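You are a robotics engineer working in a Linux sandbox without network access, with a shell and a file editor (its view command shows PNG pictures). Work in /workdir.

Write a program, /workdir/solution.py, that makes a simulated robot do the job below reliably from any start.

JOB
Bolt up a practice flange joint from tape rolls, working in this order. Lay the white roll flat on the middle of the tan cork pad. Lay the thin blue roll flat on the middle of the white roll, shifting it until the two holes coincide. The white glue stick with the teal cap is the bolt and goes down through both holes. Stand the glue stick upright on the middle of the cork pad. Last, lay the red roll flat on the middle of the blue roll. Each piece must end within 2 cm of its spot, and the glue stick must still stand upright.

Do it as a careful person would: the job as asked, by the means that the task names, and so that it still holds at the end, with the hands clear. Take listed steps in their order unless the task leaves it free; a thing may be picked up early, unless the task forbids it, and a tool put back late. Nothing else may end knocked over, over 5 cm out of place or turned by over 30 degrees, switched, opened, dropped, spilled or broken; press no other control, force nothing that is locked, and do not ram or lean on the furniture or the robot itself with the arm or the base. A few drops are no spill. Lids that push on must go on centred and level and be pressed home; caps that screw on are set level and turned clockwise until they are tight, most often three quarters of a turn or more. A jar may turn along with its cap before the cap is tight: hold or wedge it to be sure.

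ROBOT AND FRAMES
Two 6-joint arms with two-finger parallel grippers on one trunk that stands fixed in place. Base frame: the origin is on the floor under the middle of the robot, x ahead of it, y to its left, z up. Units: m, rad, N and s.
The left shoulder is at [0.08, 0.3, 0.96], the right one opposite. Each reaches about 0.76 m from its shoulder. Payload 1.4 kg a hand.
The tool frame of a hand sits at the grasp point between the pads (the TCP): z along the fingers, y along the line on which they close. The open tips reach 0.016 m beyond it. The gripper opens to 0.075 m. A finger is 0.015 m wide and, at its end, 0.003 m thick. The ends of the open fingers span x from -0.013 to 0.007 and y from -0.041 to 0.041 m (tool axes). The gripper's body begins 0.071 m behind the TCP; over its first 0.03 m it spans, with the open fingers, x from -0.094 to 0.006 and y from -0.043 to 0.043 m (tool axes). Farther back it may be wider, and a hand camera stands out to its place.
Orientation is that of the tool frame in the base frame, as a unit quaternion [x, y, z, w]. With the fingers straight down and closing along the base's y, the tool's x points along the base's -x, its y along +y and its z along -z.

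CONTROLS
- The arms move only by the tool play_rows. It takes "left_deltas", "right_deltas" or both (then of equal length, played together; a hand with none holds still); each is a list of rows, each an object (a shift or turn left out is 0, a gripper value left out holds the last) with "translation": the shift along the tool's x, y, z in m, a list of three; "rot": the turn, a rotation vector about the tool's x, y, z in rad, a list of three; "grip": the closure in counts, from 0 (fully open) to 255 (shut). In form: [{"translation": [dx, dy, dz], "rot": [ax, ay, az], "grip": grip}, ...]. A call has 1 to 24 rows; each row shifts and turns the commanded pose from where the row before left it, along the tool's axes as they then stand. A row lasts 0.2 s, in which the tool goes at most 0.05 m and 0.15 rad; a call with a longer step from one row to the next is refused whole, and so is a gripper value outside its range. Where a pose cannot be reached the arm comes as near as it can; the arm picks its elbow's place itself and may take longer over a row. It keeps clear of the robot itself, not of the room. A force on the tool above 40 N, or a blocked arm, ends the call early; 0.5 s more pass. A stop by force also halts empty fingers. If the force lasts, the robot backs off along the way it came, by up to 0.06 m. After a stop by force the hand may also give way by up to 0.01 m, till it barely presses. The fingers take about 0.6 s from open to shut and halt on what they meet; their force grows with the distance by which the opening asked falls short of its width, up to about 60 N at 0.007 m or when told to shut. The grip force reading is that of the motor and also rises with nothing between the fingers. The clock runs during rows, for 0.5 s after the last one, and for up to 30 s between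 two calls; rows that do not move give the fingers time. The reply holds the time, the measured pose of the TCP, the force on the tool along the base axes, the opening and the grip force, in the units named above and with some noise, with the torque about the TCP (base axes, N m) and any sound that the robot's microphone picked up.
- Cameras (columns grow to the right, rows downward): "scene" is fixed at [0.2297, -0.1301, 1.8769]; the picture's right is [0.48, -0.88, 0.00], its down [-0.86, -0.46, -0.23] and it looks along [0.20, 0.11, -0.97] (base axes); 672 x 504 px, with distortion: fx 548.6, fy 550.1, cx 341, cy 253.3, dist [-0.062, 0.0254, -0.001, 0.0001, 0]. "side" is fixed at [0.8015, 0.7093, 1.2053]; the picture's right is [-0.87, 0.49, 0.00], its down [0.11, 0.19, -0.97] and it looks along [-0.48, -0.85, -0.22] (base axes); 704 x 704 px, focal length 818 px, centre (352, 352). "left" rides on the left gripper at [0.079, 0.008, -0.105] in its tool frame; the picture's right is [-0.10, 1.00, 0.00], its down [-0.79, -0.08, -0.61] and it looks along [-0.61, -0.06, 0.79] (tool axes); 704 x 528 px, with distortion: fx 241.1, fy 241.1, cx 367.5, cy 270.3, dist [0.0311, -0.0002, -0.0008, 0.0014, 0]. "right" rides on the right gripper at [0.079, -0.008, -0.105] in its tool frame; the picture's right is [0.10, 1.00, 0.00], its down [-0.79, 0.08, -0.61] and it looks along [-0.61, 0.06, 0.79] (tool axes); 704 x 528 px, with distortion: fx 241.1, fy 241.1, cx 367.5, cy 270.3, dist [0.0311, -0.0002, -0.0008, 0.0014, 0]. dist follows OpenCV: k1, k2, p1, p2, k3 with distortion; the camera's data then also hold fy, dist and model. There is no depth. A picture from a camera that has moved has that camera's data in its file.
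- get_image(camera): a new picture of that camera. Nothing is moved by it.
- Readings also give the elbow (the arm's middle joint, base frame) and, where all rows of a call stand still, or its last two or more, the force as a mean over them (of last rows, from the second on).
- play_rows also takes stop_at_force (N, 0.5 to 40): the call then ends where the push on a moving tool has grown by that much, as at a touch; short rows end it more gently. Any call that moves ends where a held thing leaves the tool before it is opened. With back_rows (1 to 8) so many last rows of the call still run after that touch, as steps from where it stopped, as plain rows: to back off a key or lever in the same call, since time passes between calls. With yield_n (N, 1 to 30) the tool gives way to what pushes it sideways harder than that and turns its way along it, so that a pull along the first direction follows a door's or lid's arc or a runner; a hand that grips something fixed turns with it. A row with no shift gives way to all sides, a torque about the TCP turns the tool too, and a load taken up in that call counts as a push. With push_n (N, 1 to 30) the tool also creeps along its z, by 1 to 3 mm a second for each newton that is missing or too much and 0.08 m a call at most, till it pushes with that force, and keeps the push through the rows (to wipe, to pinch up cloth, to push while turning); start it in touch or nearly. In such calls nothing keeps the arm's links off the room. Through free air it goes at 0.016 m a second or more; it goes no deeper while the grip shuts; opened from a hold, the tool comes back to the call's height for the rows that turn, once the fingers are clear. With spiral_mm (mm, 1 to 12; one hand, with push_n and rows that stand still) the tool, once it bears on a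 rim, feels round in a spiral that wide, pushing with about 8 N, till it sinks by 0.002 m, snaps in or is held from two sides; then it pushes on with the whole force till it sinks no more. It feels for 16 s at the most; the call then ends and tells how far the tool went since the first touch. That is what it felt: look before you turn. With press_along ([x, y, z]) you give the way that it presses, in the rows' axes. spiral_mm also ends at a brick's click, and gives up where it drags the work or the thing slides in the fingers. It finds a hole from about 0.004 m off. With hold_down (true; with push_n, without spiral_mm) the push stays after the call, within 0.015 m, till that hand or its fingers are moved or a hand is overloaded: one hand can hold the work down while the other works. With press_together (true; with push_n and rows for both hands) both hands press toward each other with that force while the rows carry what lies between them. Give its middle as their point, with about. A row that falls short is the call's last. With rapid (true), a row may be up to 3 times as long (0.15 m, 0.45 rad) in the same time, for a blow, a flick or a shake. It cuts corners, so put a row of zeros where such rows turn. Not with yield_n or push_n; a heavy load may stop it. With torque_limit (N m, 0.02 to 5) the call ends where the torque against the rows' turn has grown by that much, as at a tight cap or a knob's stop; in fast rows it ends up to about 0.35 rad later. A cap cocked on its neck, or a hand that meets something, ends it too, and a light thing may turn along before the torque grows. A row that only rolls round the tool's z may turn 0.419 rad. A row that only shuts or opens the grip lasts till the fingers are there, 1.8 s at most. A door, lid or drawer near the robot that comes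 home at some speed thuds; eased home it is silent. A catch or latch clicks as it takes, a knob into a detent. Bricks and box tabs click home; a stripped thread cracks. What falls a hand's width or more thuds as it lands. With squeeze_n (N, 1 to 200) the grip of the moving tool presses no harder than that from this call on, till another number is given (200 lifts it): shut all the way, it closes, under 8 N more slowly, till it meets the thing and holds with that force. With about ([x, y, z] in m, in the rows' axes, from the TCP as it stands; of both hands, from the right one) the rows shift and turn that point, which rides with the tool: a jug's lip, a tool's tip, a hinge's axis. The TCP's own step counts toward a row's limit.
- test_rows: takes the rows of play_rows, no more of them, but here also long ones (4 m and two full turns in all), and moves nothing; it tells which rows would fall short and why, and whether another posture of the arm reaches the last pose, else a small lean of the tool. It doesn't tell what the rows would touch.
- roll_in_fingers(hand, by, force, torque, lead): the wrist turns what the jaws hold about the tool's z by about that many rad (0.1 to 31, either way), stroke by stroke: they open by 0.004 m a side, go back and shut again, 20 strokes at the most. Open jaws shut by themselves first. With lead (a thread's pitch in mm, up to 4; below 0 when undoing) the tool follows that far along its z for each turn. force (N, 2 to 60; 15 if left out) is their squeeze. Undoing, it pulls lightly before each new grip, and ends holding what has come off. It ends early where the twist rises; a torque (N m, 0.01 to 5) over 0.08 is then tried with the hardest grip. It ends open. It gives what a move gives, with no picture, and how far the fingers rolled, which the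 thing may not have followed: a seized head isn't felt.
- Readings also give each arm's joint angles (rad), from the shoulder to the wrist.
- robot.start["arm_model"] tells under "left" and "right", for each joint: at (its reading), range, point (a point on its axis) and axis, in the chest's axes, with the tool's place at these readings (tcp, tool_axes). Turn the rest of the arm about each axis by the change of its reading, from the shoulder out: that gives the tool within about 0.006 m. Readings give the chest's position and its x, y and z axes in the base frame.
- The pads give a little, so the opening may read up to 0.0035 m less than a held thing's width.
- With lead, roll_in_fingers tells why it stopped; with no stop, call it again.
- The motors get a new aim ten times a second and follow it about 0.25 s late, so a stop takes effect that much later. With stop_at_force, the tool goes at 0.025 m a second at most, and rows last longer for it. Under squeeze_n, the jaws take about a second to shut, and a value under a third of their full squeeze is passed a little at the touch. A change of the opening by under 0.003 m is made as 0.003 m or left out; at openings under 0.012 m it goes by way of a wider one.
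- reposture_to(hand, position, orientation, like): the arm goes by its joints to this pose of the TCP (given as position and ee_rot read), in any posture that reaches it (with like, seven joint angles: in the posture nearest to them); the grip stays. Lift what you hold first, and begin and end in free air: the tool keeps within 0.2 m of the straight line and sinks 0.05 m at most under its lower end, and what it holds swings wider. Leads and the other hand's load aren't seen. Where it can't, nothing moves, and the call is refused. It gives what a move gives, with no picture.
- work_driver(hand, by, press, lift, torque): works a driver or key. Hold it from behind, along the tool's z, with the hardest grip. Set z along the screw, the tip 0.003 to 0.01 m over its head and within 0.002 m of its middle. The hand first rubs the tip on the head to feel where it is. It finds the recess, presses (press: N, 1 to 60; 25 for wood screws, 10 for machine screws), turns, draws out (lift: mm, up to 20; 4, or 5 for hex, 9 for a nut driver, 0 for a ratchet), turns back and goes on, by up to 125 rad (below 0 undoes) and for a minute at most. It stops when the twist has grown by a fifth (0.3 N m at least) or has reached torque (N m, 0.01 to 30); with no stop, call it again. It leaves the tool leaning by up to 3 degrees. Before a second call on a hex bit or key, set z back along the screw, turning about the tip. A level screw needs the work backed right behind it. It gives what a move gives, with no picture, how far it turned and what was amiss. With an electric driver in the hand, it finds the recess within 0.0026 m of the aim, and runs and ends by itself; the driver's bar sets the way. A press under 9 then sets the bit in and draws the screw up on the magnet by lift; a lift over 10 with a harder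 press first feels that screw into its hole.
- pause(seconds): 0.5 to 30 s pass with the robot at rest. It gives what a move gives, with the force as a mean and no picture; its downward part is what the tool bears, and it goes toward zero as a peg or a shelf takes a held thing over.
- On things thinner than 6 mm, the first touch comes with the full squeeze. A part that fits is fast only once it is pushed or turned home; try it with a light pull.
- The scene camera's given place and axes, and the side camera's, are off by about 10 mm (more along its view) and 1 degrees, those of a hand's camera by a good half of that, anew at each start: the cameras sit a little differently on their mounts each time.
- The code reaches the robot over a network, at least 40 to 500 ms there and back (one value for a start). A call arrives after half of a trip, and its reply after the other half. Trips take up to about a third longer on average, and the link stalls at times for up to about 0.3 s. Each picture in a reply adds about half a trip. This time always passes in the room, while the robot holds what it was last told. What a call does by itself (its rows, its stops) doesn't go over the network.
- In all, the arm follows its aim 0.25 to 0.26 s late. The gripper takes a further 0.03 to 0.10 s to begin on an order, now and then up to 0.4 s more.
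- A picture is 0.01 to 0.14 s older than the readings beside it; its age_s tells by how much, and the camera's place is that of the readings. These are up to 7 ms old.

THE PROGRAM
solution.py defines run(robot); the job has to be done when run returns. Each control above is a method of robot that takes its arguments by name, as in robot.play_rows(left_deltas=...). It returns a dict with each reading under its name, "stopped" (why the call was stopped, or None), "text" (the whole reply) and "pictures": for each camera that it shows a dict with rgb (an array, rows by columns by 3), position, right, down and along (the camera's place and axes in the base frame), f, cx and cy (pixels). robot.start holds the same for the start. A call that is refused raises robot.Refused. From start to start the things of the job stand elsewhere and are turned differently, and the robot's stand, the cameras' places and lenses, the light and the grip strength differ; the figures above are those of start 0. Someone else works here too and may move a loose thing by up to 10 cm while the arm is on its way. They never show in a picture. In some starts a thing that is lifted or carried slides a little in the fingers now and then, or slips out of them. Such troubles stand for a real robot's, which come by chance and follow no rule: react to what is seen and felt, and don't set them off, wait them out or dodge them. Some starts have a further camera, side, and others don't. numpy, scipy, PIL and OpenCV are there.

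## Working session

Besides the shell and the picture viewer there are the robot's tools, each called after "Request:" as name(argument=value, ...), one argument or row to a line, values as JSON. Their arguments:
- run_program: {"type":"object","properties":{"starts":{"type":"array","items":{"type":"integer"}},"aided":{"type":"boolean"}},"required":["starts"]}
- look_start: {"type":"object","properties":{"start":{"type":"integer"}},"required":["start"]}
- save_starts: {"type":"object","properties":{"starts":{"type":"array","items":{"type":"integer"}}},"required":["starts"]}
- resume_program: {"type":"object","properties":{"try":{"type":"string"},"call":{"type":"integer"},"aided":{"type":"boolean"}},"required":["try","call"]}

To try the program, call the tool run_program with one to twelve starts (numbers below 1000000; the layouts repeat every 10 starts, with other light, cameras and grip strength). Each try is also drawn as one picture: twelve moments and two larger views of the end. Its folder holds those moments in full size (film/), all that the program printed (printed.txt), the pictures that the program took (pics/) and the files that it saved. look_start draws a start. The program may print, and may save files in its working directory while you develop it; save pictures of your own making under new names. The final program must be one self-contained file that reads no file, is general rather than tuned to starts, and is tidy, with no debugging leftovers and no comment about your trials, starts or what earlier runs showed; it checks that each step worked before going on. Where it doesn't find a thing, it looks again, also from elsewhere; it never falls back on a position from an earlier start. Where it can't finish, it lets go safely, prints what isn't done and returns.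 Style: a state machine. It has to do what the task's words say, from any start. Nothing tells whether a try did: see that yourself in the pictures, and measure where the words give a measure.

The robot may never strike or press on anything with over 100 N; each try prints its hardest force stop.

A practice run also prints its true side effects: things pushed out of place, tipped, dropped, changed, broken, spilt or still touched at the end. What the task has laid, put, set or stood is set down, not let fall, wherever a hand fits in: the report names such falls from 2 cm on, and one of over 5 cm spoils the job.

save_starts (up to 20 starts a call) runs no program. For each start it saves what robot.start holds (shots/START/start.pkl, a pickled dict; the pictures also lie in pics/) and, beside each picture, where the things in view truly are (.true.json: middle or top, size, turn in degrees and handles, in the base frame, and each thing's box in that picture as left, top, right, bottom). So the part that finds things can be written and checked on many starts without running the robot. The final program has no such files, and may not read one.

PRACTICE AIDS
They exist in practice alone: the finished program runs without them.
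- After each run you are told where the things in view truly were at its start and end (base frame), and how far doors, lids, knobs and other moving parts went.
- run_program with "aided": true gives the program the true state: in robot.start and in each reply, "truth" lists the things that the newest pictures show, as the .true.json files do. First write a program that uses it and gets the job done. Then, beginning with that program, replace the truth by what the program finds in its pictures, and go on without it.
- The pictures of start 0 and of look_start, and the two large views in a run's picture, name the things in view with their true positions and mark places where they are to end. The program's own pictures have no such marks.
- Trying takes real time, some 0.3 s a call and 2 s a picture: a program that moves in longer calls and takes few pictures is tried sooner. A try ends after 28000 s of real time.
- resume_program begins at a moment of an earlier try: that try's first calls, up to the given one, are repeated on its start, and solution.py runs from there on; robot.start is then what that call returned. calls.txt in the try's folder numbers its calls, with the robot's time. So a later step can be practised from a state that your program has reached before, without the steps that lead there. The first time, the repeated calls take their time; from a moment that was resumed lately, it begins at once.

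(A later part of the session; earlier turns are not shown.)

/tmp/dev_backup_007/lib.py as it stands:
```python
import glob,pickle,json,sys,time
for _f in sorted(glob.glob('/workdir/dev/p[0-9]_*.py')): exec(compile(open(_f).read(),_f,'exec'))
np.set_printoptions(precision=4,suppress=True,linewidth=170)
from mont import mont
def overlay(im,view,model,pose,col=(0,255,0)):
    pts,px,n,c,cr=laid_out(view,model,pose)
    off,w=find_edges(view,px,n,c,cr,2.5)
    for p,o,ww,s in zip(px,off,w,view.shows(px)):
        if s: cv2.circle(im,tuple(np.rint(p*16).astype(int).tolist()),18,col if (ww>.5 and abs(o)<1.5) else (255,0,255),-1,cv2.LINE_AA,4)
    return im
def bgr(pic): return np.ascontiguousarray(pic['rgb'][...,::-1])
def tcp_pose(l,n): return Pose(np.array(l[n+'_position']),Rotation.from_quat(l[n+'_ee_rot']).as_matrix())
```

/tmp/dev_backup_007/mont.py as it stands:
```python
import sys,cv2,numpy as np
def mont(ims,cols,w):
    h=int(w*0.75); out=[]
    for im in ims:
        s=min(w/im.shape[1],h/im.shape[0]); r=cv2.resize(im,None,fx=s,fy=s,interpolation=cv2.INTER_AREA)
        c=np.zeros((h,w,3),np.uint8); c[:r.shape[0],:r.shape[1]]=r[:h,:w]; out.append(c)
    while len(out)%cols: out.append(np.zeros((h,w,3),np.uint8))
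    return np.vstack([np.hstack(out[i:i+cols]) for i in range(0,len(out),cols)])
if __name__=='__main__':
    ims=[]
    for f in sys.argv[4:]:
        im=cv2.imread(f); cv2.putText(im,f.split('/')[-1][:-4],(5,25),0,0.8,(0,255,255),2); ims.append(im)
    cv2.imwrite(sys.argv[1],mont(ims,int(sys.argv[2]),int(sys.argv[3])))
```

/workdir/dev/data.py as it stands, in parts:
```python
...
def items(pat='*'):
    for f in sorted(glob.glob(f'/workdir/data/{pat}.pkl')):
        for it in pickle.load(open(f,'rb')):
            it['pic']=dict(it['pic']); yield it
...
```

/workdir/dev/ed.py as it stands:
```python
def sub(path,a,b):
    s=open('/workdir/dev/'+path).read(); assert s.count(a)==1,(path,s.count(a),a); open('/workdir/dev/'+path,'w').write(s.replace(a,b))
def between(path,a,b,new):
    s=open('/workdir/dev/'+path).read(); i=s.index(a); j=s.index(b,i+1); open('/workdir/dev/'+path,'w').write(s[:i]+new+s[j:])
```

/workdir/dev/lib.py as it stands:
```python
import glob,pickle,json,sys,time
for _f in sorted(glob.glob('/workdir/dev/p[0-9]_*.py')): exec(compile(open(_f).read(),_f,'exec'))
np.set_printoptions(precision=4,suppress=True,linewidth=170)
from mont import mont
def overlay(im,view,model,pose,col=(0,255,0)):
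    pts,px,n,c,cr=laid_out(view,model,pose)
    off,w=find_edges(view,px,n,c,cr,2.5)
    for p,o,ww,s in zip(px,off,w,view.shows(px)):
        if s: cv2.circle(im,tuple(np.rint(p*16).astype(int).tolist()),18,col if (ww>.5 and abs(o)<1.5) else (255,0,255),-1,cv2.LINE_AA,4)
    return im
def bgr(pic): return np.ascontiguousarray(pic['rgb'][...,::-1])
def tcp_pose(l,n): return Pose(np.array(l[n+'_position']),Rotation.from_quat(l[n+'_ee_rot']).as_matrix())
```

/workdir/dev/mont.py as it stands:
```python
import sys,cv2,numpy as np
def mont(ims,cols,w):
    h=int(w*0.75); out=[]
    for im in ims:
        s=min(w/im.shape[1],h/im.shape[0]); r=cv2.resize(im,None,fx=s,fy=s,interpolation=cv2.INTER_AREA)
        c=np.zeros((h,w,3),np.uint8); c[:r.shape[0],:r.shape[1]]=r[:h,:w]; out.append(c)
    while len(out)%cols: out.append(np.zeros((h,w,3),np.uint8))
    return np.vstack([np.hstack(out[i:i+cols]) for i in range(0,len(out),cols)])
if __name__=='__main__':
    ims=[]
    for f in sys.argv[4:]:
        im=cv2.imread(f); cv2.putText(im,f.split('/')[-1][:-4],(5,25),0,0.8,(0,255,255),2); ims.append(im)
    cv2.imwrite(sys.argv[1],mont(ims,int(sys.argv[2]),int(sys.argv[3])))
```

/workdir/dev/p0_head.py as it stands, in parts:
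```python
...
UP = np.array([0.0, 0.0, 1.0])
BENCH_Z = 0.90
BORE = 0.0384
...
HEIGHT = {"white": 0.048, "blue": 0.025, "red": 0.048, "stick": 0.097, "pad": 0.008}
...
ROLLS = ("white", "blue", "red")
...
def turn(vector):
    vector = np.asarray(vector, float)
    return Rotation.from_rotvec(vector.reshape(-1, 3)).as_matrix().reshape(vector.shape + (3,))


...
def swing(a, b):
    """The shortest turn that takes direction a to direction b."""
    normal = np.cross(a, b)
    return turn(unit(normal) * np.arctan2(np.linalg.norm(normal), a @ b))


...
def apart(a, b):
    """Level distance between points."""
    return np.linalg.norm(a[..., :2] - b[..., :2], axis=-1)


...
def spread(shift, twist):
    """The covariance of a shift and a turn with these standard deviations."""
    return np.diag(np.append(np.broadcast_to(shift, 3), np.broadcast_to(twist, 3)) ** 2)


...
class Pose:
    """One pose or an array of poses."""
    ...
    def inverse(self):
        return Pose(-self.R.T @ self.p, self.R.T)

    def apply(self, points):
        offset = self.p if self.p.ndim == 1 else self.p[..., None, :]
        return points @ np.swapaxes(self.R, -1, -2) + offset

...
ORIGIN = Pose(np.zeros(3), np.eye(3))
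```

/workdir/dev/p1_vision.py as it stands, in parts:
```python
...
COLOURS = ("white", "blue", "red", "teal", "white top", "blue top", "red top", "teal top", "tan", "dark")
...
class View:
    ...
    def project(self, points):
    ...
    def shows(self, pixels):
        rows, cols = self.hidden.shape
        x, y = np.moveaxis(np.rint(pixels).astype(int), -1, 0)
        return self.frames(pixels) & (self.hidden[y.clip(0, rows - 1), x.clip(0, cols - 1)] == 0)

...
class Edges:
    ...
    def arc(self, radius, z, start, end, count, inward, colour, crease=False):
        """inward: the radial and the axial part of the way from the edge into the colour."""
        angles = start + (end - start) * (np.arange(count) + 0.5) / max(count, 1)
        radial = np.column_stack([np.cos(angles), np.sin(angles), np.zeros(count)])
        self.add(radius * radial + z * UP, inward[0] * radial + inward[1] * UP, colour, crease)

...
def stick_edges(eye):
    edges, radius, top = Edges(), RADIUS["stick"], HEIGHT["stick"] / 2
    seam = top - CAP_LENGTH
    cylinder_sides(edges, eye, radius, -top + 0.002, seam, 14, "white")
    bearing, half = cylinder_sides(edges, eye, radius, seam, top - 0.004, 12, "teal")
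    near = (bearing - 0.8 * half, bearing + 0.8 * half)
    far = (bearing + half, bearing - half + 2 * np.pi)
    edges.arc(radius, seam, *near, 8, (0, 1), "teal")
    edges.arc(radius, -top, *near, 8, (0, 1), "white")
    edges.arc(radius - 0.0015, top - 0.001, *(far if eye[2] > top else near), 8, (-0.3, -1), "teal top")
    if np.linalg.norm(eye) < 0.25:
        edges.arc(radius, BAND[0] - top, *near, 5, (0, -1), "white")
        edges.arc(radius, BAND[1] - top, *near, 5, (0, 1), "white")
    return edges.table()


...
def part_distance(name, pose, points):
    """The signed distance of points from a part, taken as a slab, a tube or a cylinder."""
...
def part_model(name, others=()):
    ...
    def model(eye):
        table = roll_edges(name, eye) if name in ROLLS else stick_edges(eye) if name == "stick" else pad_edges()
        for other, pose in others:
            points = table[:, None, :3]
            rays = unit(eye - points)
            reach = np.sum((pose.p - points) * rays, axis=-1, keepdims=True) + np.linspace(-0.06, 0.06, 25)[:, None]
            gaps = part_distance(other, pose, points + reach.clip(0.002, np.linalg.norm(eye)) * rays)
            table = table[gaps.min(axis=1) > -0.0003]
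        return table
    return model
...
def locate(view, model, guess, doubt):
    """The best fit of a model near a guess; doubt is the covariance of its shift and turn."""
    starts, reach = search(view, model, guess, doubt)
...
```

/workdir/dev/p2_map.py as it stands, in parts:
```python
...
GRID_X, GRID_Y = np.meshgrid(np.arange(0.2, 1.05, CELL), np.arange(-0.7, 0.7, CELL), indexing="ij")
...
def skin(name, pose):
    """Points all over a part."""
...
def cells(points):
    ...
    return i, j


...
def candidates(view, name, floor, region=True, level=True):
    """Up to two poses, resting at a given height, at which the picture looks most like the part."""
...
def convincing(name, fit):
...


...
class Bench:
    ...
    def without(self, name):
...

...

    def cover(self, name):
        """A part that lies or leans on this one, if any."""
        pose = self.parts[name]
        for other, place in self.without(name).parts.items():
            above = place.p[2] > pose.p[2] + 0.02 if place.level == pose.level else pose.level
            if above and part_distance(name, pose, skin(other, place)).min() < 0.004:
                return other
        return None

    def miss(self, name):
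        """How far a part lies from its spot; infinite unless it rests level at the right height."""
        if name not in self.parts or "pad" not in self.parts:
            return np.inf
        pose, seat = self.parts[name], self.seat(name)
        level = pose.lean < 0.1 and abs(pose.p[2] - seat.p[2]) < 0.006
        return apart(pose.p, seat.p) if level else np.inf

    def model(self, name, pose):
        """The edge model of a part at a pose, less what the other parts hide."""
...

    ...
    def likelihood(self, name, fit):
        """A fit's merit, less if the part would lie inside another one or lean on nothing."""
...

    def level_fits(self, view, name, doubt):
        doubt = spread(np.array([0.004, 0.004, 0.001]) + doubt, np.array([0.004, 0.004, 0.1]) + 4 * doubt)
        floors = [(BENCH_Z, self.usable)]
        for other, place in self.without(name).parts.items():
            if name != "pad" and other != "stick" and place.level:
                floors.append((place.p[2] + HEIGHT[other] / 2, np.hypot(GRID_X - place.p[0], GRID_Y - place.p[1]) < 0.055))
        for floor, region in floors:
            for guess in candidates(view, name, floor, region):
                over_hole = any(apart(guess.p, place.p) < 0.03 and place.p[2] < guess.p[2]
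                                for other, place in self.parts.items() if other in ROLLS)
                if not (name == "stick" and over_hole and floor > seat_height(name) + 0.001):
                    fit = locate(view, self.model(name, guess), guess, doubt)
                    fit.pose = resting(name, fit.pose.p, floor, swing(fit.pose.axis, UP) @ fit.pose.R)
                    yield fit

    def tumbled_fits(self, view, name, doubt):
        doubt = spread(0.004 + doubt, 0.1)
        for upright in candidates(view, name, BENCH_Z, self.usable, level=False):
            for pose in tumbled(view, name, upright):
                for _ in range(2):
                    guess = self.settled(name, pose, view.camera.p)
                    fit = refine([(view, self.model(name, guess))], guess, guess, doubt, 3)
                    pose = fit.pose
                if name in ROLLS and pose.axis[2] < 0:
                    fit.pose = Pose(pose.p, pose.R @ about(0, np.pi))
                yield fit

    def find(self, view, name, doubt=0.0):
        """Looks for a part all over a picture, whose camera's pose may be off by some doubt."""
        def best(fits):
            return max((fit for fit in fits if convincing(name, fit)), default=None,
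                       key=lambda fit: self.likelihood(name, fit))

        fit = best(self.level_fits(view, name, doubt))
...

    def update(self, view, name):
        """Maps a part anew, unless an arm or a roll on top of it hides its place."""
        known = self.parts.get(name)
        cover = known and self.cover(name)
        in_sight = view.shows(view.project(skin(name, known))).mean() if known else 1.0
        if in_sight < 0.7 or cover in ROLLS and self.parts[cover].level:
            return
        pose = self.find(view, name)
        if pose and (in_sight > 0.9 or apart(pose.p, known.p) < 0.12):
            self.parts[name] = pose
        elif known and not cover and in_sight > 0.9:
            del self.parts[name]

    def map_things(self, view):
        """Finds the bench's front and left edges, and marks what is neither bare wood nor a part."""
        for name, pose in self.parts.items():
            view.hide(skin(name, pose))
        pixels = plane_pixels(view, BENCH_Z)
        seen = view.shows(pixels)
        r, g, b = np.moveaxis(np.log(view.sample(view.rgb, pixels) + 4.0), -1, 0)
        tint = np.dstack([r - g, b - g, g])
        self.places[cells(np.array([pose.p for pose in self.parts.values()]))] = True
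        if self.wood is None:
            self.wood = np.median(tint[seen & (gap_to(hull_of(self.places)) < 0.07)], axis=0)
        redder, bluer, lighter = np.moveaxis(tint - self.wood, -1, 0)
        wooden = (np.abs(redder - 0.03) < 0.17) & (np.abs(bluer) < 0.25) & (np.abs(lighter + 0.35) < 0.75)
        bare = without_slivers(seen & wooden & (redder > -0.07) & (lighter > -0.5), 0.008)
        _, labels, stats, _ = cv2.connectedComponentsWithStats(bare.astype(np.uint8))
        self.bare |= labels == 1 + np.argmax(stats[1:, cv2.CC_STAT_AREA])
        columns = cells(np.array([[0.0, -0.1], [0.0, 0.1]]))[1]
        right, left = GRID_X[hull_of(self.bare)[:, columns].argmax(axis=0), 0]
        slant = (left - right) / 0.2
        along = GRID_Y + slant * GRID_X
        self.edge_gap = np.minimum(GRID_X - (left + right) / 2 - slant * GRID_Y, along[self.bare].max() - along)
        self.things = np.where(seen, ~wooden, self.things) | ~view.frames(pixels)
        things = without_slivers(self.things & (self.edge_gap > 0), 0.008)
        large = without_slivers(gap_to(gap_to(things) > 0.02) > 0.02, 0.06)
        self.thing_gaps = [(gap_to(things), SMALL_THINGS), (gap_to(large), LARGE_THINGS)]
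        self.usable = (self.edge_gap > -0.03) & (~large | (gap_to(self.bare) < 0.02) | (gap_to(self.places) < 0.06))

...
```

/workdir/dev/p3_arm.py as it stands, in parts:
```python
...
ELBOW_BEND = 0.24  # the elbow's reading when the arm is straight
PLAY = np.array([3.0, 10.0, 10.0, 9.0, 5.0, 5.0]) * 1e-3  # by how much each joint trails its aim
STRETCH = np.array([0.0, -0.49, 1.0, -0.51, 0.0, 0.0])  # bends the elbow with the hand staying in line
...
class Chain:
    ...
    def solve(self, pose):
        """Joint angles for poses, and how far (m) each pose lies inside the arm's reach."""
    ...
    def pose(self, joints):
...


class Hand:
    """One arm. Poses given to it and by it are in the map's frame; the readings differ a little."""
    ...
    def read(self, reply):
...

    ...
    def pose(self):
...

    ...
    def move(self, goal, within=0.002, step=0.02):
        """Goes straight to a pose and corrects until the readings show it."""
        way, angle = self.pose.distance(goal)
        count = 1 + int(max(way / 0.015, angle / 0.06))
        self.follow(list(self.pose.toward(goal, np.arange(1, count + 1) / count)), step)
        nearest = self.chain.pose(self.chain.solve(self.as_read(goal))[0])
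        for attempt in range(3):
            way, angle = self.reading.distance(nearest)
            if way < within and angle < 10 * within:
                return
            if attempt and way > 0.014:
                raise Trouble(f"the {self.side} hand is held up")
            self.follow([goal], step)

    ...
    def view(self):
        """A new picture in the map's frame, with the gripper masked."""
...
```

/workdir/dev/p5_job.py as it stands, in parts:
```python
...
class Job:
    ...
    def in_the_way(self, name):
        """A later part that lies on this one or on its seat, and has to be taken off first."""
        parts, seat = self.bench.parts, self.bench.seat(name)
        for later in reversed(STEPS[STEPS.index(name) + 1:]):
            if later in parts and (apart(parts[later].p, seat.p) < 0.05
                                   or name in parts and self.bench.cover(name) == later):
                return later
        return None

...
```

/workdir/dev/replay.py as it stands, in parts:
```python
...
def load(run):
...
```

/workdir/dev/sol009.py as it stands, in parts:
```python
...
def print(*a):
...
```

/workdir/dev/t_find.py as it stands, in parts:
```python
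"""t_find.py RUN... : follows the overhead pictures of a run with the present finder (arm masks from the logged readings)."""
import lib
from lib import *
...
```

```bash
cd /workdir/dev; cat replay.py; cat > t_lag.py <<'E'
"""t_lag.py RUN... : joint lag against the direction of the last true motion, from the logged rows."""
from lib import *
from replay import load
class R: pass
def lags(run):
    d=load('/workdir/runs/'+run); r=R(); r.start=d['start']; H={n:Hand(r,n) for n in('left','right')}; out=[]
    last={n:H[n].chain.solve(H[n].reading)[0] for n in H}
    for i,(n,k,rep) in enumerate(d['log']):
        if n!='play_rows': continue
        s='left' if 'left_deltas' in k else 'right'; h=H[s]; qs=[h.chain.solve(h.command)[0]]
        for row in k[s+'_deltas']:
            h.command=h.command@Pose(np.array(row.get('translation',[0,0,0.])),turn(row.get('rot',[0,0,0.]))); qs.append(h.chain.solve(h.command)[0])
        h.read(rep)
        if rep['stopped'] or 'out of reach' in rep['text']: h.command=h.reading; continue
        q=h.chain.solve(h.reading)[0]; qs=np.array(qs)
        out.append((i+1,s,qs[-1]-q,q-last[s],qs[-1]-qs[max(0,len(qs)-3)],q,h.width,h.reading.p,rep[s+'_wrist_force'])); last[s]=q
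    return out
if __name__=='__main__':
  for run in sys.argv[1:]:
    o=[x for x in lags(run) if x[1]=='right']
    line=run
    for j in range(6):
        rows=[x for x in o if abs(x[3][j])>.004 and np.sign(x[3][j])==np.sign(x[4][j]) and x[7][0]>.45]
        A=np.array([[np.sign(x[3][j]),1,(x[7][0]-.6)*10,.01<x[6]<.029] for x in rows],float); y=np.array([x[2][j] for x in rows])
        c=np.linalg.lstsq(A,y,rcond=None)[0]; line+=f' | j{j} {c[0]*1e3:.0f} b{c[1]*1e3:.0f} h{c[3]*1e3:.0f} sd{np.std(A@c-y)*1e3:.0f}'
    print(line)
E
python3 t_lag.py 011_start3 011_start7 011_start8 011_start9 011_start13 011_start17 011_start19 010_start2 009_start1 009_start4 009_start5
```

```text
"""python replay.py SOLUTION RUN... : replays logged replies through that solution; dumps hand views + sight calls."""
import sys,pickle,glob,os,cv2,numpy as np,copy
def load(run):
    d=pickle.load(open(run+'/log.pkl','rb'))
    files=sorted(f for f in glob.glob(run+'/pics/*.png') if not os.path.basename(f).startswith('000'))
    for c,p in d['start']['pictures'].items(): p['rgb']=cv2.imread(f'{run}/pics/000_{c}.png')[...,::-1]
    i=0
    for n,k,r in d['log']:
        for c,p in r.get('pictures',{}).items():
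            assert files[i].endswith(c+'.png'); p['file']=os.path.abspath(files[i]); i+=1
    return d
class End(BaseException): pass
class Fake:
    class Refused(Exception): pass
    def __init__(s,d): s.start=d['start']; s.log=d['log']; s.i=0
    def __getattr__(s,n):
        def f(**k):
            if s.i>=len(s.log) or s.log[s.i][0]!=n: print('diverged at',s.i,n); raise End
            r=s.log[s.i][2]; s.i+=1
            if r.get('pictures'): r=dict(r,pictures={c:dict(p,rgb=cv2.imread(p['file'])[...,::-1]) for c,p in r['pictures'].items()})
            return r
        return f
def module(path):
    src=open(path).read().split('# ---- dev shim')[0]; g={'__name__':'builtins'}; exec(compile(src,path,'exec'),g); return g
if __name__=='__main__':
  for run in sys.argv[2:]:
    g=module(sys.argv[1]); g['print']=lambda *a:None; d=load(run); rob=Fake(d); job=g['Job'](rob); out=[]
    P=lambda p:None if p is None else (p.p.copy(),p.R.copy())
    _view=g['Hand'].view
    def view(h):
        v=_view(h); pic=rob.log[rob.i-1][2]['pictures'][h.side]
        out.append(dict(run=run,call=rob.i,pic=pic,side=h.side,pose=P(h.pose),reading=P(h.reading),mount=P(h.mount),width=h.width,held=h.held,hold=P(h.hold),doubt=h.doubt.copy(),offset=h.offset.copy(),parts={k:P(p) for k,p in job.bench.parts.items()},sights=[]))
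        return v
    g['Hand'].view=view
    _s=g['Job'].sight
    def sight(v,name,guess,*a,**k):
        f=_s(v,name,guess,*a,**k); out[-1]['sights'].append(dict(name=name,guess=P(guess),cam=P(v.camera),fit=f and P(f.pose),share=f and f.share)); return f
    g['Job'].sight=staticmethod(sight)
    job.troubles=g['MOST_TROUBLES']-5
    try: job.run()
    except End: pass
    pickle.dump(out,open('/workdir/data/'+os.path.basename(run)+'.pkl','wb')); print(run,len(out),rob.i,len(rob.log),flush=True)
011_start3 | j0 4 b-0 h-0 sd2 | j1 12 b-1 h-9 sd9 | j2 9 b-2 h-3 sd9 | j3 4 b3 h-20 sd9 | j4 5 b-0 h-1 sd3 | j5 4 b-2 h-3 sd3
011_start7 | j0 4 b1 h-0 sd1 | j1 11 b1 h-12 sd6 | j2 7 b0 h-2 sd8 | j3 4 b0 h-18 sd11 | j4 5 b-3 h2 sd3 | j5 4 b-0 h2 sd3
011_start8 | j0 2 b1 h-1 sd2 | j1 12 b0 h-6 sd4 | j2 8 b-5 h-8 sd7 | j3 6 b3 h-16 sd5 | j4 4 b1 h-4 sd3 | j5 4 b0 h-5 sd2
011_start9 | j0 3 b2 h0 sd2 | j1 14 b-1 h-12 sd5 | j2 7 b-1 h-8 sd8 | j3 2 b4 h-24 sd11 | j4 3 b-1 h-1 sd3 | j5 4 b1 h5 sd2
011_start13 | j0 3 b0 h0 sd2 | j1 11 b-4 h-9 sd8 | j2 6 b0 h-1 sd13 | j3 4 b-2 h-16 sd10 | j4 3 b2 h2 sd4 | j5 4 b-0 h-2 sd3
011_start17 | j0 4 b2 h-2 sd2 | j1 11 b-4 h-9 sd7 | j2 8 b2 h1 sd11 | j3 2 b4 h-25 sd15 | j4 4 b-3 h0 sd3 | j5 4 b-1 h1 sd3
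011_start19 | j0 3 b2 h-1 sd3 | j1 14 b-4 h-6 sd7 | j2 10 b2 h-14 sd12 | j3 4 b-1 h-20 sd10 | j4 3 b0 h1 sd3 | j5 4 b2 h5 sd2
010_start2 | j0 4 b1 h0 sd2 | j1 13 b-2 h-9 sd6 | j2 6 b-1 h-6 sd9 | j3 2 b2 h-22 sd11 | j4 3 b2 h-2 sd3 | j5 4 b-3 h-3 sd3
009_start1 | j0 3 b1 h-0 sd1 | j1 14 b-3 h-10 sd4 | j2 12 b2 h-6 sd6 | j3 6 b1 h-21 sd11 | j4 3 b2 h-2 sd3 | j5 4 b-0 h-4 sd2
009_start4 | j0 3 b1 h-1 sd1 | j1 14 b-5 h-7 sd4 | j2 8 b6 h-4 sd7 | j3 3 b-5 h-24 sd10 | j4 5 b1 h-3 sd3 | j5 3 b-0 h4 sd4
009_start5 | j0 3 b0 h-2 sd3 | j1 12 b3 h-4 sd6 | j2 11 b-3 h-16 sd13 | j3 5 b5 h-11 sd13 | j4 4 b-2 h-1 sd3 | j5 4 b-2 h-1 sd3
```

```bash
cd /workdir/dev; cp p1_vision.py /tmp/p1_old.py; python3 - <<'E'
from ed import *
sub('p3_arm.py','PLAY = np.array([3.0, 10.0, 10.0, 9.0, 5.0, 5.0]) * 1e-3','PLAY = np.array([3.5, 12.5, 9.0, 6.0, 4.5, 4.5]) * 1e-3')
sub('p3_arm.py','''            if attempt and way > 0.014:
''','''            if attempt and self.reading.p[2] > nearest.p[2] + 0.012:
''')
sub('p1_vision.py','''    edges.arc(radius - 0.0015, top - 0.001, *(far if eye[2] > top else near), 8, (-0.3, -1), "teal top")
    if np.linalg.norm(eye) < 0.25:
''','''    edges.arc(radius - 0.0015, top - 0.001, *(far if eye[2] > top else near), 8, (-0.3, -1), "teal top")
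    if eye[2] > 0.7 * np.linalg.norm(eye):
        edges.arc(radius - 0.0008, top - 0.001, 0, 2 * np.pi, 20, (-1, 0), "teal top", crease=True)
    if np.linalg.norm(eye) < 0.25:
''')
sub('p1_vision.py','''            table = table[gaps.min(axis=1) > -0.0003]
''','''            local = pose.inverse().apply(table[:, :3])
            shaded = (other in ROLLS) & (apart(local, ORIGIN.p) < BORE) & (np.abs(local[:, 2]) < HEIGHT[other] / 2)
            shaded &= table[:, 9] != COLOURS.index("teal top")
            table = table[(gaps.min(axis=1) > -0.0003) & ~shaded]
''')
sub('p2_map.py','''            return max((fit for fit in fits if convincing(name, fit)), default=None,
                       key=lambda fit: self.likelihood(name, fit))
''','''            return max((fit for fit in fits if convincing(name, fit) and self.usable[cells(fit.pose.p)]),
                       default=None, key=lambda fit: self.likelihood(name, fit))
''')
E
export OMP_NUM_THREADS=1; sed -i 's/if not out or len(s)!=len(out\[-1\]\[0\]) or .lean. in s:/if not out or len(s)!=len(out[-1][0]) or "lean" in s or os.environ.get("ALL"):/; s/^import lib$/import lib,os/' t_find.py
(ALL=1 python3 t_find.py 011_start13:217 011_start9 011_start3 > /tmp/f1.txt &  ALL=1 python3 t_find.py 011_start7 011_start8 011_start17 011_start19 > /tmp/f2.txt; wait); cat /tmp/f1.txt /tmp/f2.txt | cut -c1-200
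```

```text
11_start13 5 r813,-289,924 s540,31,948 b653,77,912 w546,-272,924 p643,-96,904 stick[0.78, 0.16] 2.0
11_start13 20 r813,-289,924 s540,31,948 b653,77,912 w546,-272,924 p643,-96,904 stick[0.77, 0.15] 2.0
11_start13 27 r813,-289,924 s540,31,948 b653,77,912 w595,-237,924 p643,-96,904 stick[0.77, 0.14] 1.7
11_start13 67 r813,-289,924 s540,31,948 b653,78,912 w648,-95,932 p643,-96,904 stick[0.78, 0.17] 1.6
11_start13 83 r813,-289,924 s540,31,948 b576,106,912 w648,-95,932 p643,-96,904 stick[0.76, 0.17] 1.2
11_start13 120 r813,-289,924 s540,31,948 b653,-96,968 w648,-95,932 p643,-96,904 stick[0.78, 0.17] 1.0
11_start13 152 r813,-289,924 s648,-97,956 b653,-96,968 w648,-95,932 p643,-96,904 stick[0.71, 0.68] 1.2
11_start13 169 r752,-278,924 s648,-97,956 b653,-96,968 w648,-95,932 p643,-96,904 stick[0.71, 0.69] 1.5
11_start13 185 r707,-270,924 s648,-97,956 b653,-96,968 w648,-95,932 p643,-96,904 stick[0.71, 0.69] 1.4
11_start13 217 r654,-95,1005 s637,-46,1078 b653,-96,968 w648,-95,932 p643,-96,904 stick[0.73, 0.71] stick~[0.88, 0.86] 3.6
011_start9 5 r811,-195,924 s576,200,948 b630,86,912 w577,-204,924 p617,-44,904 stick[0.69, 0.69] stick~[0.64, 0.62] 4.2
011_start9 20 r811,-195,924 s576,200,948 b630,86,912 w577,-204,924 p617,-44,904 stick[0.66, 0.66] stick~[0.61, 0.6] 4.7
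011_start9 54 r811,-195,924 s576,200,948 b630,86,912 w621,-44,932 p617,-44,904 stick[0.68, 0.68] stick~[0.62, 0.62] 3.1
011_start9 82 r811,-195,924 s576,200,948 b625,-47,968 w621,-44,932 p617,-44,904 stick[0.66, 0.66] stick~[0.61, 0.6] 2.6
011_start9 111 r811,-195,924 s621,-48,956 b625,-47,968 w621,-44,932 p617,-44,904 stick[0.91, 0.9] 1.7
011_start9 128 r715,-212,924 s621,-48,956 b625,-47,968 w621,-44,932 p617,-44,904 stick[0.91, 0.91] 1.7
011_start9 162 r624,-46,1005 s621,-48,956 b625,-47,968 w621,-44,932 p617,-44,904 stick[0.72, 0.56] 1.6
011_start9 163 r624,-46,1005 s621,-48,956 b625,-47,968 w621,-44,932 p617,-44,904 stick[0.72, 0.55] 1.6
011_start9 170 r624,-46,1005 s621,-49,956 b625,-47,968 w621,-44,932 p617,-44,904 stick[0.75, 0.58] 1.7
011_start9 177 r624,-46,1005 s621,-49,956 b625,-47,968 w621,-44,932 p617,-44,904 stick[0.72, 0.58] 1.1
011_start3 5 r847,-288,924 s572,34,948 b685,82,912 w578,-271,924 p675,-94,904 stick[0.8, 0.15] 1.4
011_start3 20 r847,-288,924 s572,34,948 b685,82,912 w578,-271,924 p675,-94,904 stick[0.79, 0.22] 1.6
011_start3 43 r847,-287,924 s572,34,948 b685,82,912 w679,-93,932 p675,-94,904 stick[0.79, 0.22] 1.3
011_start3 57 r847,-288,924 s571,34,948 b612,108,912 w679,-93,932 p675,-94,904 stick[0.82, 0.22] 1.6
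011_start3 89 r847,-288,924 s572,34,948 b682,-93,968 w679,-93,932 p675,-94,904 stick[0.79, 0.22] 1.4
011_start3 118 r847,-288,924 s677,-94,956 b682,-93,968 w679,-93,932 p675,-94,904 stick[0.98, 0.96] 1.7
011_start3 132 r810,-279,924 s677,-94,956 b682,-93,968 w679,-93,932 p675,-94,904 stick[0.97, 0.96] 1.5
011_start3 146 r742,-252,924 s677,-94,956 b682,-93,968 w679,-93,932 p675,-94,904 stick[0.97, 0.97] 1.8
011_start3 180 r683,-92,1005 s643,-97,1078 b682,-93,968 w679,-93,932 p675,-94,904 stick[0.94, 0.88] stick~[0.92, 0.9] 3.0
011_start7 5 r794,-127,924 s519,172,948 b684,156,912 w526,-220,924 p555,-38,904 stick[0.72, 0.17] 2.0
011_start7 20 r794,-127,924 s519,172,948 b684,156,912 w526,-220,924 p555,-38,904 stick[0.72, 0.21] 2.3
011_start7 48 r794,-127,924 s519,172,948 b684,156,912 w556,-37,932 p555,-38,904 stick[0.73, 0.2] 1.7
011_start7 86 r794,-127,924 s519,172,948 b559,-39,968 w556,-37,932 p555,-38,904 stick[0.72, 0.21] 1.2
011_start7 116 r794,-127,924 s563,-44,956 b559,-39,968 w556,-37,932 p555,-38,904 stick[0.91, 0.88] 1.4
011_start7 143 r794,-127,924 s561,-35,956 b559,-39,968 w556,-37,932 p555,-38,904 stick[0.97, 0.96] 1.4
011_start7 157 r675,-174,924 s561,-35,956 b560,-39,968 w556,-37,932 p555,-38,904 stick[0.98, 0.96] 1.4
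011_start7 191 r562,-36,1005 s533,-13,1078 b560,-39,968 w556,-37,932 p555,-38,904 stick[0.79, 0.67] stick~[0.95, 0.88] 2.9
011_start8 5 r707,-158,924 s675,177,948 b564,101,912 w550,-209,924 p548,-54,904 stick[0.7, 0.7] stick~[0.66, 0.66] 3.9
011_start8 20 r707,-158,924 s675,177,948 b564,101,912 w550,-209,924 p548,-54,904 stick[0.7, 0.7] stick~[0.67, 0.64] 4.3
011_start8 48 r707,-158,924 s675,177,948 b564,101,912 w551,-53,932 p548,-54,904 stick[0.7, 0.7] stick~[0.68, 0.64] 3.8
011_start8 80 r707,-158,924 s675,177,948 b553,-55,968 w551,-53,932 p548,-54,904 stick[0.7, 0.7] stick~[0.68, 0.65] 3.1
011_start8 110 r707,-158,924 s552,-60,956 b553,-55,968 w551,-53,932 p548,-54,904 stick[0.83, 0.75] 2.0
011_start8 146 r555,-55,1005 s558,-64,995 lean 22 b553,-55,968 w487,273,956 lean 87 stick[0.7, 0.7] stick~[0.89, 0.86] white~[0.85, 0.51] 6.0
11_start17 5 r809,-99,924 s531,200,948 b700,186,912 w539,-192,924 p568,-10,904 stick[0.81, 0.17] 2.2
11_start17 20 r809,-99,924 s531,200,948 b700,187,912 w539,-192,924 p568,-10,904 stick[0.81, 0.18] 1.6
11_start17 46 r809,-99,924 s531,200,948 b700,187,912 w571,-12,932 p568,-10,904 stick[0.81, 0.15] 1.3
11_start17 77 r809,-99,924 s531,200,948 b577,-14,968 w571,-12,932 p568,-10,904 stick[0.81, 0.17] 1.5
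11_start17 102 r809,-99,924 s571,-11,956 b577,-14,968 w571,-12,932 p568,-10,904 stick[0.93, 0.79] 1.8
11_start17 120 r716,-139,924 s570,-11,956 b577,-14,968 w571,-12,932 p568,-10,904 stick[0.92, 0.79] 1.6
11_start17 154 r578,-13,1005 s561,-3,1023 lean 22 b577,-14,968 w571,-12,932 p568,-10,904 stick[0.69, 0.69] stick~[0.83, 0.81] 3.4
11_start19 5 r845,-163,924 s602,229,948 b660,117,912 w610,-175,924 p649,-14,904 stick[0.8, 0.18] 1.5
11_start19 20 r845,-163,924 s602,229,948 b660,117,912 w610,-175,924 p649,-14,904 stick[0.78, 0.14] 1.7
11_start19 56 r845,-163,924 s602,229,948 b660,117,912 w652,-15,932 p649,-14,904 stick[0.8, 0.14] 1.7
11_start19 87 r845,-163,924 s602,229,948 b653,-18,968 w652,-15,932 p649,-14,904 stick[0.8, 0.14] 1.4
11_start19 114 r845,-163,924 s654,-16,956 b653,-18,968 w652,-15,932 p649,-14,904 stick[0.93, 0.88] 1.6
11_start19 131 r748,-180,924 s654,-17,956 b653,-18,968 w652,-15,932 p649,-14,904 stick[0.93, 0.86] 2.1
11_start19 162 r654,-17,1005 s654,-17,956 b653,-18,968 w652,-15,932 p649,-14,904 stick[0.85, 0.62] 2.0
```

```bash
cd /workdir/dev; python3 - <<'E'
from ed import *
between('p2_map.py','    def cover(self, name):','    def miss(self','''    def covers(self, name):
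        """The parts that lie or lean on this one."""
        pose = self.parts[name]
        return [other for other, place in self.without(name).parts.items()
                if (place.p[2] > pose.p[2] + 0.02 if place.level == pose.level else pose.level)
                and part_distance(name, pose, skin(other, place)).min() < 0.004]

''')
between('p2_map.py','    def level_fits(self','    def tumbled_fits','''    def level_fit(self, view, name, guess, doubt=0.0):
        doubt = spread(np.array([0.004, 0.004, 0.001]) + doubt, np.array([0.004, 0.004, 0.1]) + 4 * doubt)
        fit = locate(view, self.model(name, guess), guess, doubt)
        fit.pose = Pose(np.append(fit.pose.p[:2], guess.p[2]), swing(fit.pose.axis, UP) @ fit.pose.R)
        return fit

    def level_fits(self, view, name, doubt):
        floors = [(BENCH_Z, self.usable)]
        for other, place in self.without(name).parts.items():
            if place.level and (other == "pad" or other in ROLLS and name in ROLLS):
                near = np.hypot(GRID_X - place.p[0], GRID_Y - place.p[1]) < 0.055
                floors.append((place.p[2] + HEIGHT[other] / 2, near))
        return [self.level_fit(view, name, guess, doubt)
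                for floor, region in floors for guess in candidates(view, name, floor, region)]

''')
between('p2_map.py','    def update(self','    def map_things','''    def update(self, view, name):
        """Maps a part anew, unless an arm or a roll on top of it hides its place."""
        known = self.parts.get(name)
        covers = self.covers(name) if known else []
        in_sight = view.shows(view.project(skin(name, known))).mean() if known else 1.0
        if in_sight < 0.7 or any(cover in ROLLS and self.parts[cover].level for cover in covers):
            return
        fit = known and known.level and self.level_fit(view, name, known)
        pose = fit.pose if fit and fit.share > (0.6 if name == "stick" else 0.7) else self.find(view, name)
        if pose and (in_sight > 0.9 or apart(pose.p, known.p) < 0.12):
            self.parts[name] = pose
        elif known and not covers and in_sight > 0.9:
            del self.parts[name]

''')
sub('p5_job.py','self.bench.cover(name) == later','later in self.bench.covers(name)')
E
grep -n 'cover' p5_job.py p4_plan.py
export OMP_NUM_THREADS=1
(ALL=1 python3 t_find.py 011_start13:217 011_start9 011_start3 > /tmp/f1.txt &  ALL=1 python3 t_find.py 011_start7 011_start8 011_start17 011_start19 > /tmp/f2.txt; wait); cat /tmp/f1.txt /tmp/f2.txt | cut -c1-200
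```

```text
p5_job.py:35:                state = self.recover if self.troubles < MOST_TROUBLES + 4 else self.report
p5_job.py:183:    def recover(self):
p5_job.py:244:                                   or name in parts and later in self.bench.covers(name)):
11_start13 5 r813,-289,924 s540,31,948 b653,77,912 w546,-272,924 p643,-96,904 stick[0.78, 0.16] 1.9
11_start13 20 r813,-290,924 s540,31,948 b653,77,912 w546,-272,924 p643,-96,904  0.7
11_start13 27 r813,-290,924 s540,31,948 b653,77,912 w595,-237,924 p643,-96,904  1.0
11_start13 67 r813,-290,924 s540,31,948 b653,77,912 w648,-95,932 p643,-96,904  1.0
11_start13 83 r813,-290,924 s540,31,948 b576,106,912 w648,-95,932 p643,-96,904  0.8
11_start13 120 r813,-290,924 s540,31,948 b653,-96,968 w648,-95,932 p643,-96,904  0.8
11_start13 152 r813,-290,924 s648,-97,956 b653,-96,968 w648,-95,932 p643,-96,904 stick[0.71, 0.68] 1.2
11_start13 169 r752,-278,924 s648,-96,956 b653,-96,968 w648,-95,932 p643,-96,904  0.9
11_start13 185 r707,-270,924 s648,-96,956 b653,-96,968 w648,-95,932 p643,-96,904  1.0
11_start13 217 r654,-95,1005 s648,-96,956 b653,-96,968 w648,-95,932 p643,-96,904  0.8
011_start9 5 r811,-195,924 s576,200,948 b630,86,912 w577,-204,924 p617,-44,904 stick[0.69, 0.69] stick~[0.64, 0.62] 3.0
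011_start9 20 r811,-195,924 s576,200,948 b630,86,912 w577,-204,924 p617,-44,904  0.7
011_start9 54 r811,-195,924 s576,200,948 b630,86,912 w621,-44,932 p617,-44,904  1.4
011_start9 82 r811,-195,924 s576,200,948 b625,-47,968 w621,-44,932 p617,-44,904  1.3
011_start9 111 r811,-195,924 s621,-48,956 b625,-47,968 w621,-44,932 p617,-44,904 stick[0.91, 0.9] 1.3
011_start9 128 r715,-212,924 s621,-47,956 b625,-47,968 w621,-44,932 p617,-44,904  1.0
011_start9 162 r624,-46,1005 s621,-48,956 b625,-47,968 w621,-44,932 p617,-44,904  0.8
011_start9 163 r624,-46,1005 s621,-48,956 b625,-47,968 w621,-44,932 p617,-44,904  0.3
011_start9 170 r624,-46,1005 s621,-48,956 b625,-47,968 w621,-44,932 p617,-44,904  0.3
011_start9 177 r624,-46,1005 s621,-48,956 b625,-47,968 w621,-44,932 p617,-44,904  0.4
011_start3 5 r847,-288,924 s572,34,948 b685,82,912 w578,-271,924 p675,-94,904 stick[0.8, 0.15] 1.6
011_start3 20 r847,-288,924 s572,34,948 b685,82,912 w578,-271,924 p675,-94,904  0.8
011_start3 43 r847,-287,924 s572,34,948 b685,82,912 w679,-93,932 p675,-94,904  1.1
011_start3 57 r847,-288,924 s571,34,948 b612,108,912 w679,-93,932 p675,-94,904  0.9
011_start3 89 r847,-288,924 s572,34,948 b682,-93,968 w679,-93,932 p675,-94,904  0.9
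011_start3 118 r847,-288,924 s677,-94,956 b682,-93,968 w679,-93,932 p675,-94,904 stick[0.98, 0.96] 0.8
011_start3 132 r810,-279,924 s678,-94,956 b682,-93,968 w679,-93,932 p675,-94,904  0.7
011_start3 146 r742,-252,924 s678,-94,956 b682,-93,968 w679,-93,932 p675,-94,904  0.7
011_start3 180 r683,-92,1005 s678,-94,956 b682,-93,968 w679,-93,932 p675,-94,904  1.0
011_start7 5 r794,-127,924 s519,172,948 b684,156,912 w526,-220,924 p555,-38,904 stick[0.72, 0.17] 1.6
011_start7 20 r794,-127,924 s519,172,948 b684,156,912 w526,-220,924 p555,-39,904  0.7
011_start7 48 r794,-127,924 s519,172,948 b684,156,912 w556,-37,932 p555,-39,904  1.0
011_start7 86 r794,-127,924 s519,172,948 b559,-39,968 w556,-37,932 p555,-39,904  0.8
011_start7 116 r794,-127,924 s563,-44,956 b559,-39,968 w556,-37,932 p555,-39,904 stick[0.91, 0.88] 0.8
011_start7 143 r794,-127,924 s561,-37,956 b560,-39,968 w556,-37,932 p555,-39,904  0.4
011_start7 157 r675,-174,924 s561,-36,956 b560,-39,968 w556,-37,932 p555,-39,904  0.6
011_start7 191 r562,-36,1005 s561,-36,956 b560,-39,968 w556,-37,932 p555,-39,904  0.9
011_start8 5 r707,-158,924 s675,177,948 b564,101,912 w550,-209,924 p548,-54,904 stick[0.7, 0.7] stick~[0.66, 0.66] 4.5
011_start8 20 r707,-158,924 s675,177,948 b564,101,912 w550,-209,924 p548,-54,904  0.7
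011_start8 48 r707,-158,924 s675,177,948 b564,101,912 w551,-53,932 p548,-54,904  0.9
011_start8 80 r707,-158,924 s675,177,948 b553,-55,968 w551,-53,932 p548,-54,904  0.8
011_start8 110 r707,-158,924 s552,-60,956 b553,-55,968 w551,-53,932 p548,-54,904 stick[0.83, 0.75] 0.8
011_start8 146 r555,-55,1005 s552,-59,956 b553,-55,968 w551,-53,932 p548,-54,904  0.7
11_start17 5 r809,-99,924 s531,200,948 b700,186,912 w539,-192,924 p568,-10,904 stick[0.81, 0.17] 1.5
11_start17 20 r809,-99,924 s531,200,948 b700,187,912 w539,-192,924 p568,-10,904  0.7
11_start17 46 r809,-99,924 s531,200,948 b700,187,912 w571,-12,932 p568,-10,904  1.0
11_start17 77 r809,-99,924 s531,200,948 b577,-14,968 w571,-12,932 p568,-10,904  0.8
11_start17 102 r809,-99,924 s571,-11,956 b577,-14,968 w571,-12,932 p568,-10,904 stick[0.93, 0.79] 0.9
11_start17 120 r716,-139,924 s571,-11,956 b577,-14,968 w571,-12,932 p568,-10,904  0.6
11_start17 154 r578,-13,1005 s571,-11,956 b577,-14,968 w571,-12,932 p568,-10,904  0.9
11_start19 5 r845,-163,924 s602,229,948 b660,117,912 w610,-175,924 p649,-14,904 stick[0.8, 0.18] 1.4
11_start19 20 r845,-163,924 s602,230,948 b660,117,912 w610,-175,924 p649,-14,904  0.8
11_start19 56 r845,-164,924 s602,230,948 b660,117,912 w652,-15,932 p649,-14,904  1.1
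11_start19 87 r845,-164,924 s602,230,948 b653,-18,968 w652,-15,932 p649,-14,904  1.3
11_start19 114 r845,-164,924 s654,-16,956 b653,-18,968 w652,-15,932 p649,-14,904 stick[0.93, 0.88] 1.0
11_start19 131 r748,-180,924 s655,-16,956 b653,-18,968 w652,-15,932 p649,-14,904  0.9
11_start19 162 r654,-17,1005 s655,-16,956 b653,-18,968 w652,-15,932 p649,-14,904  1.1
```

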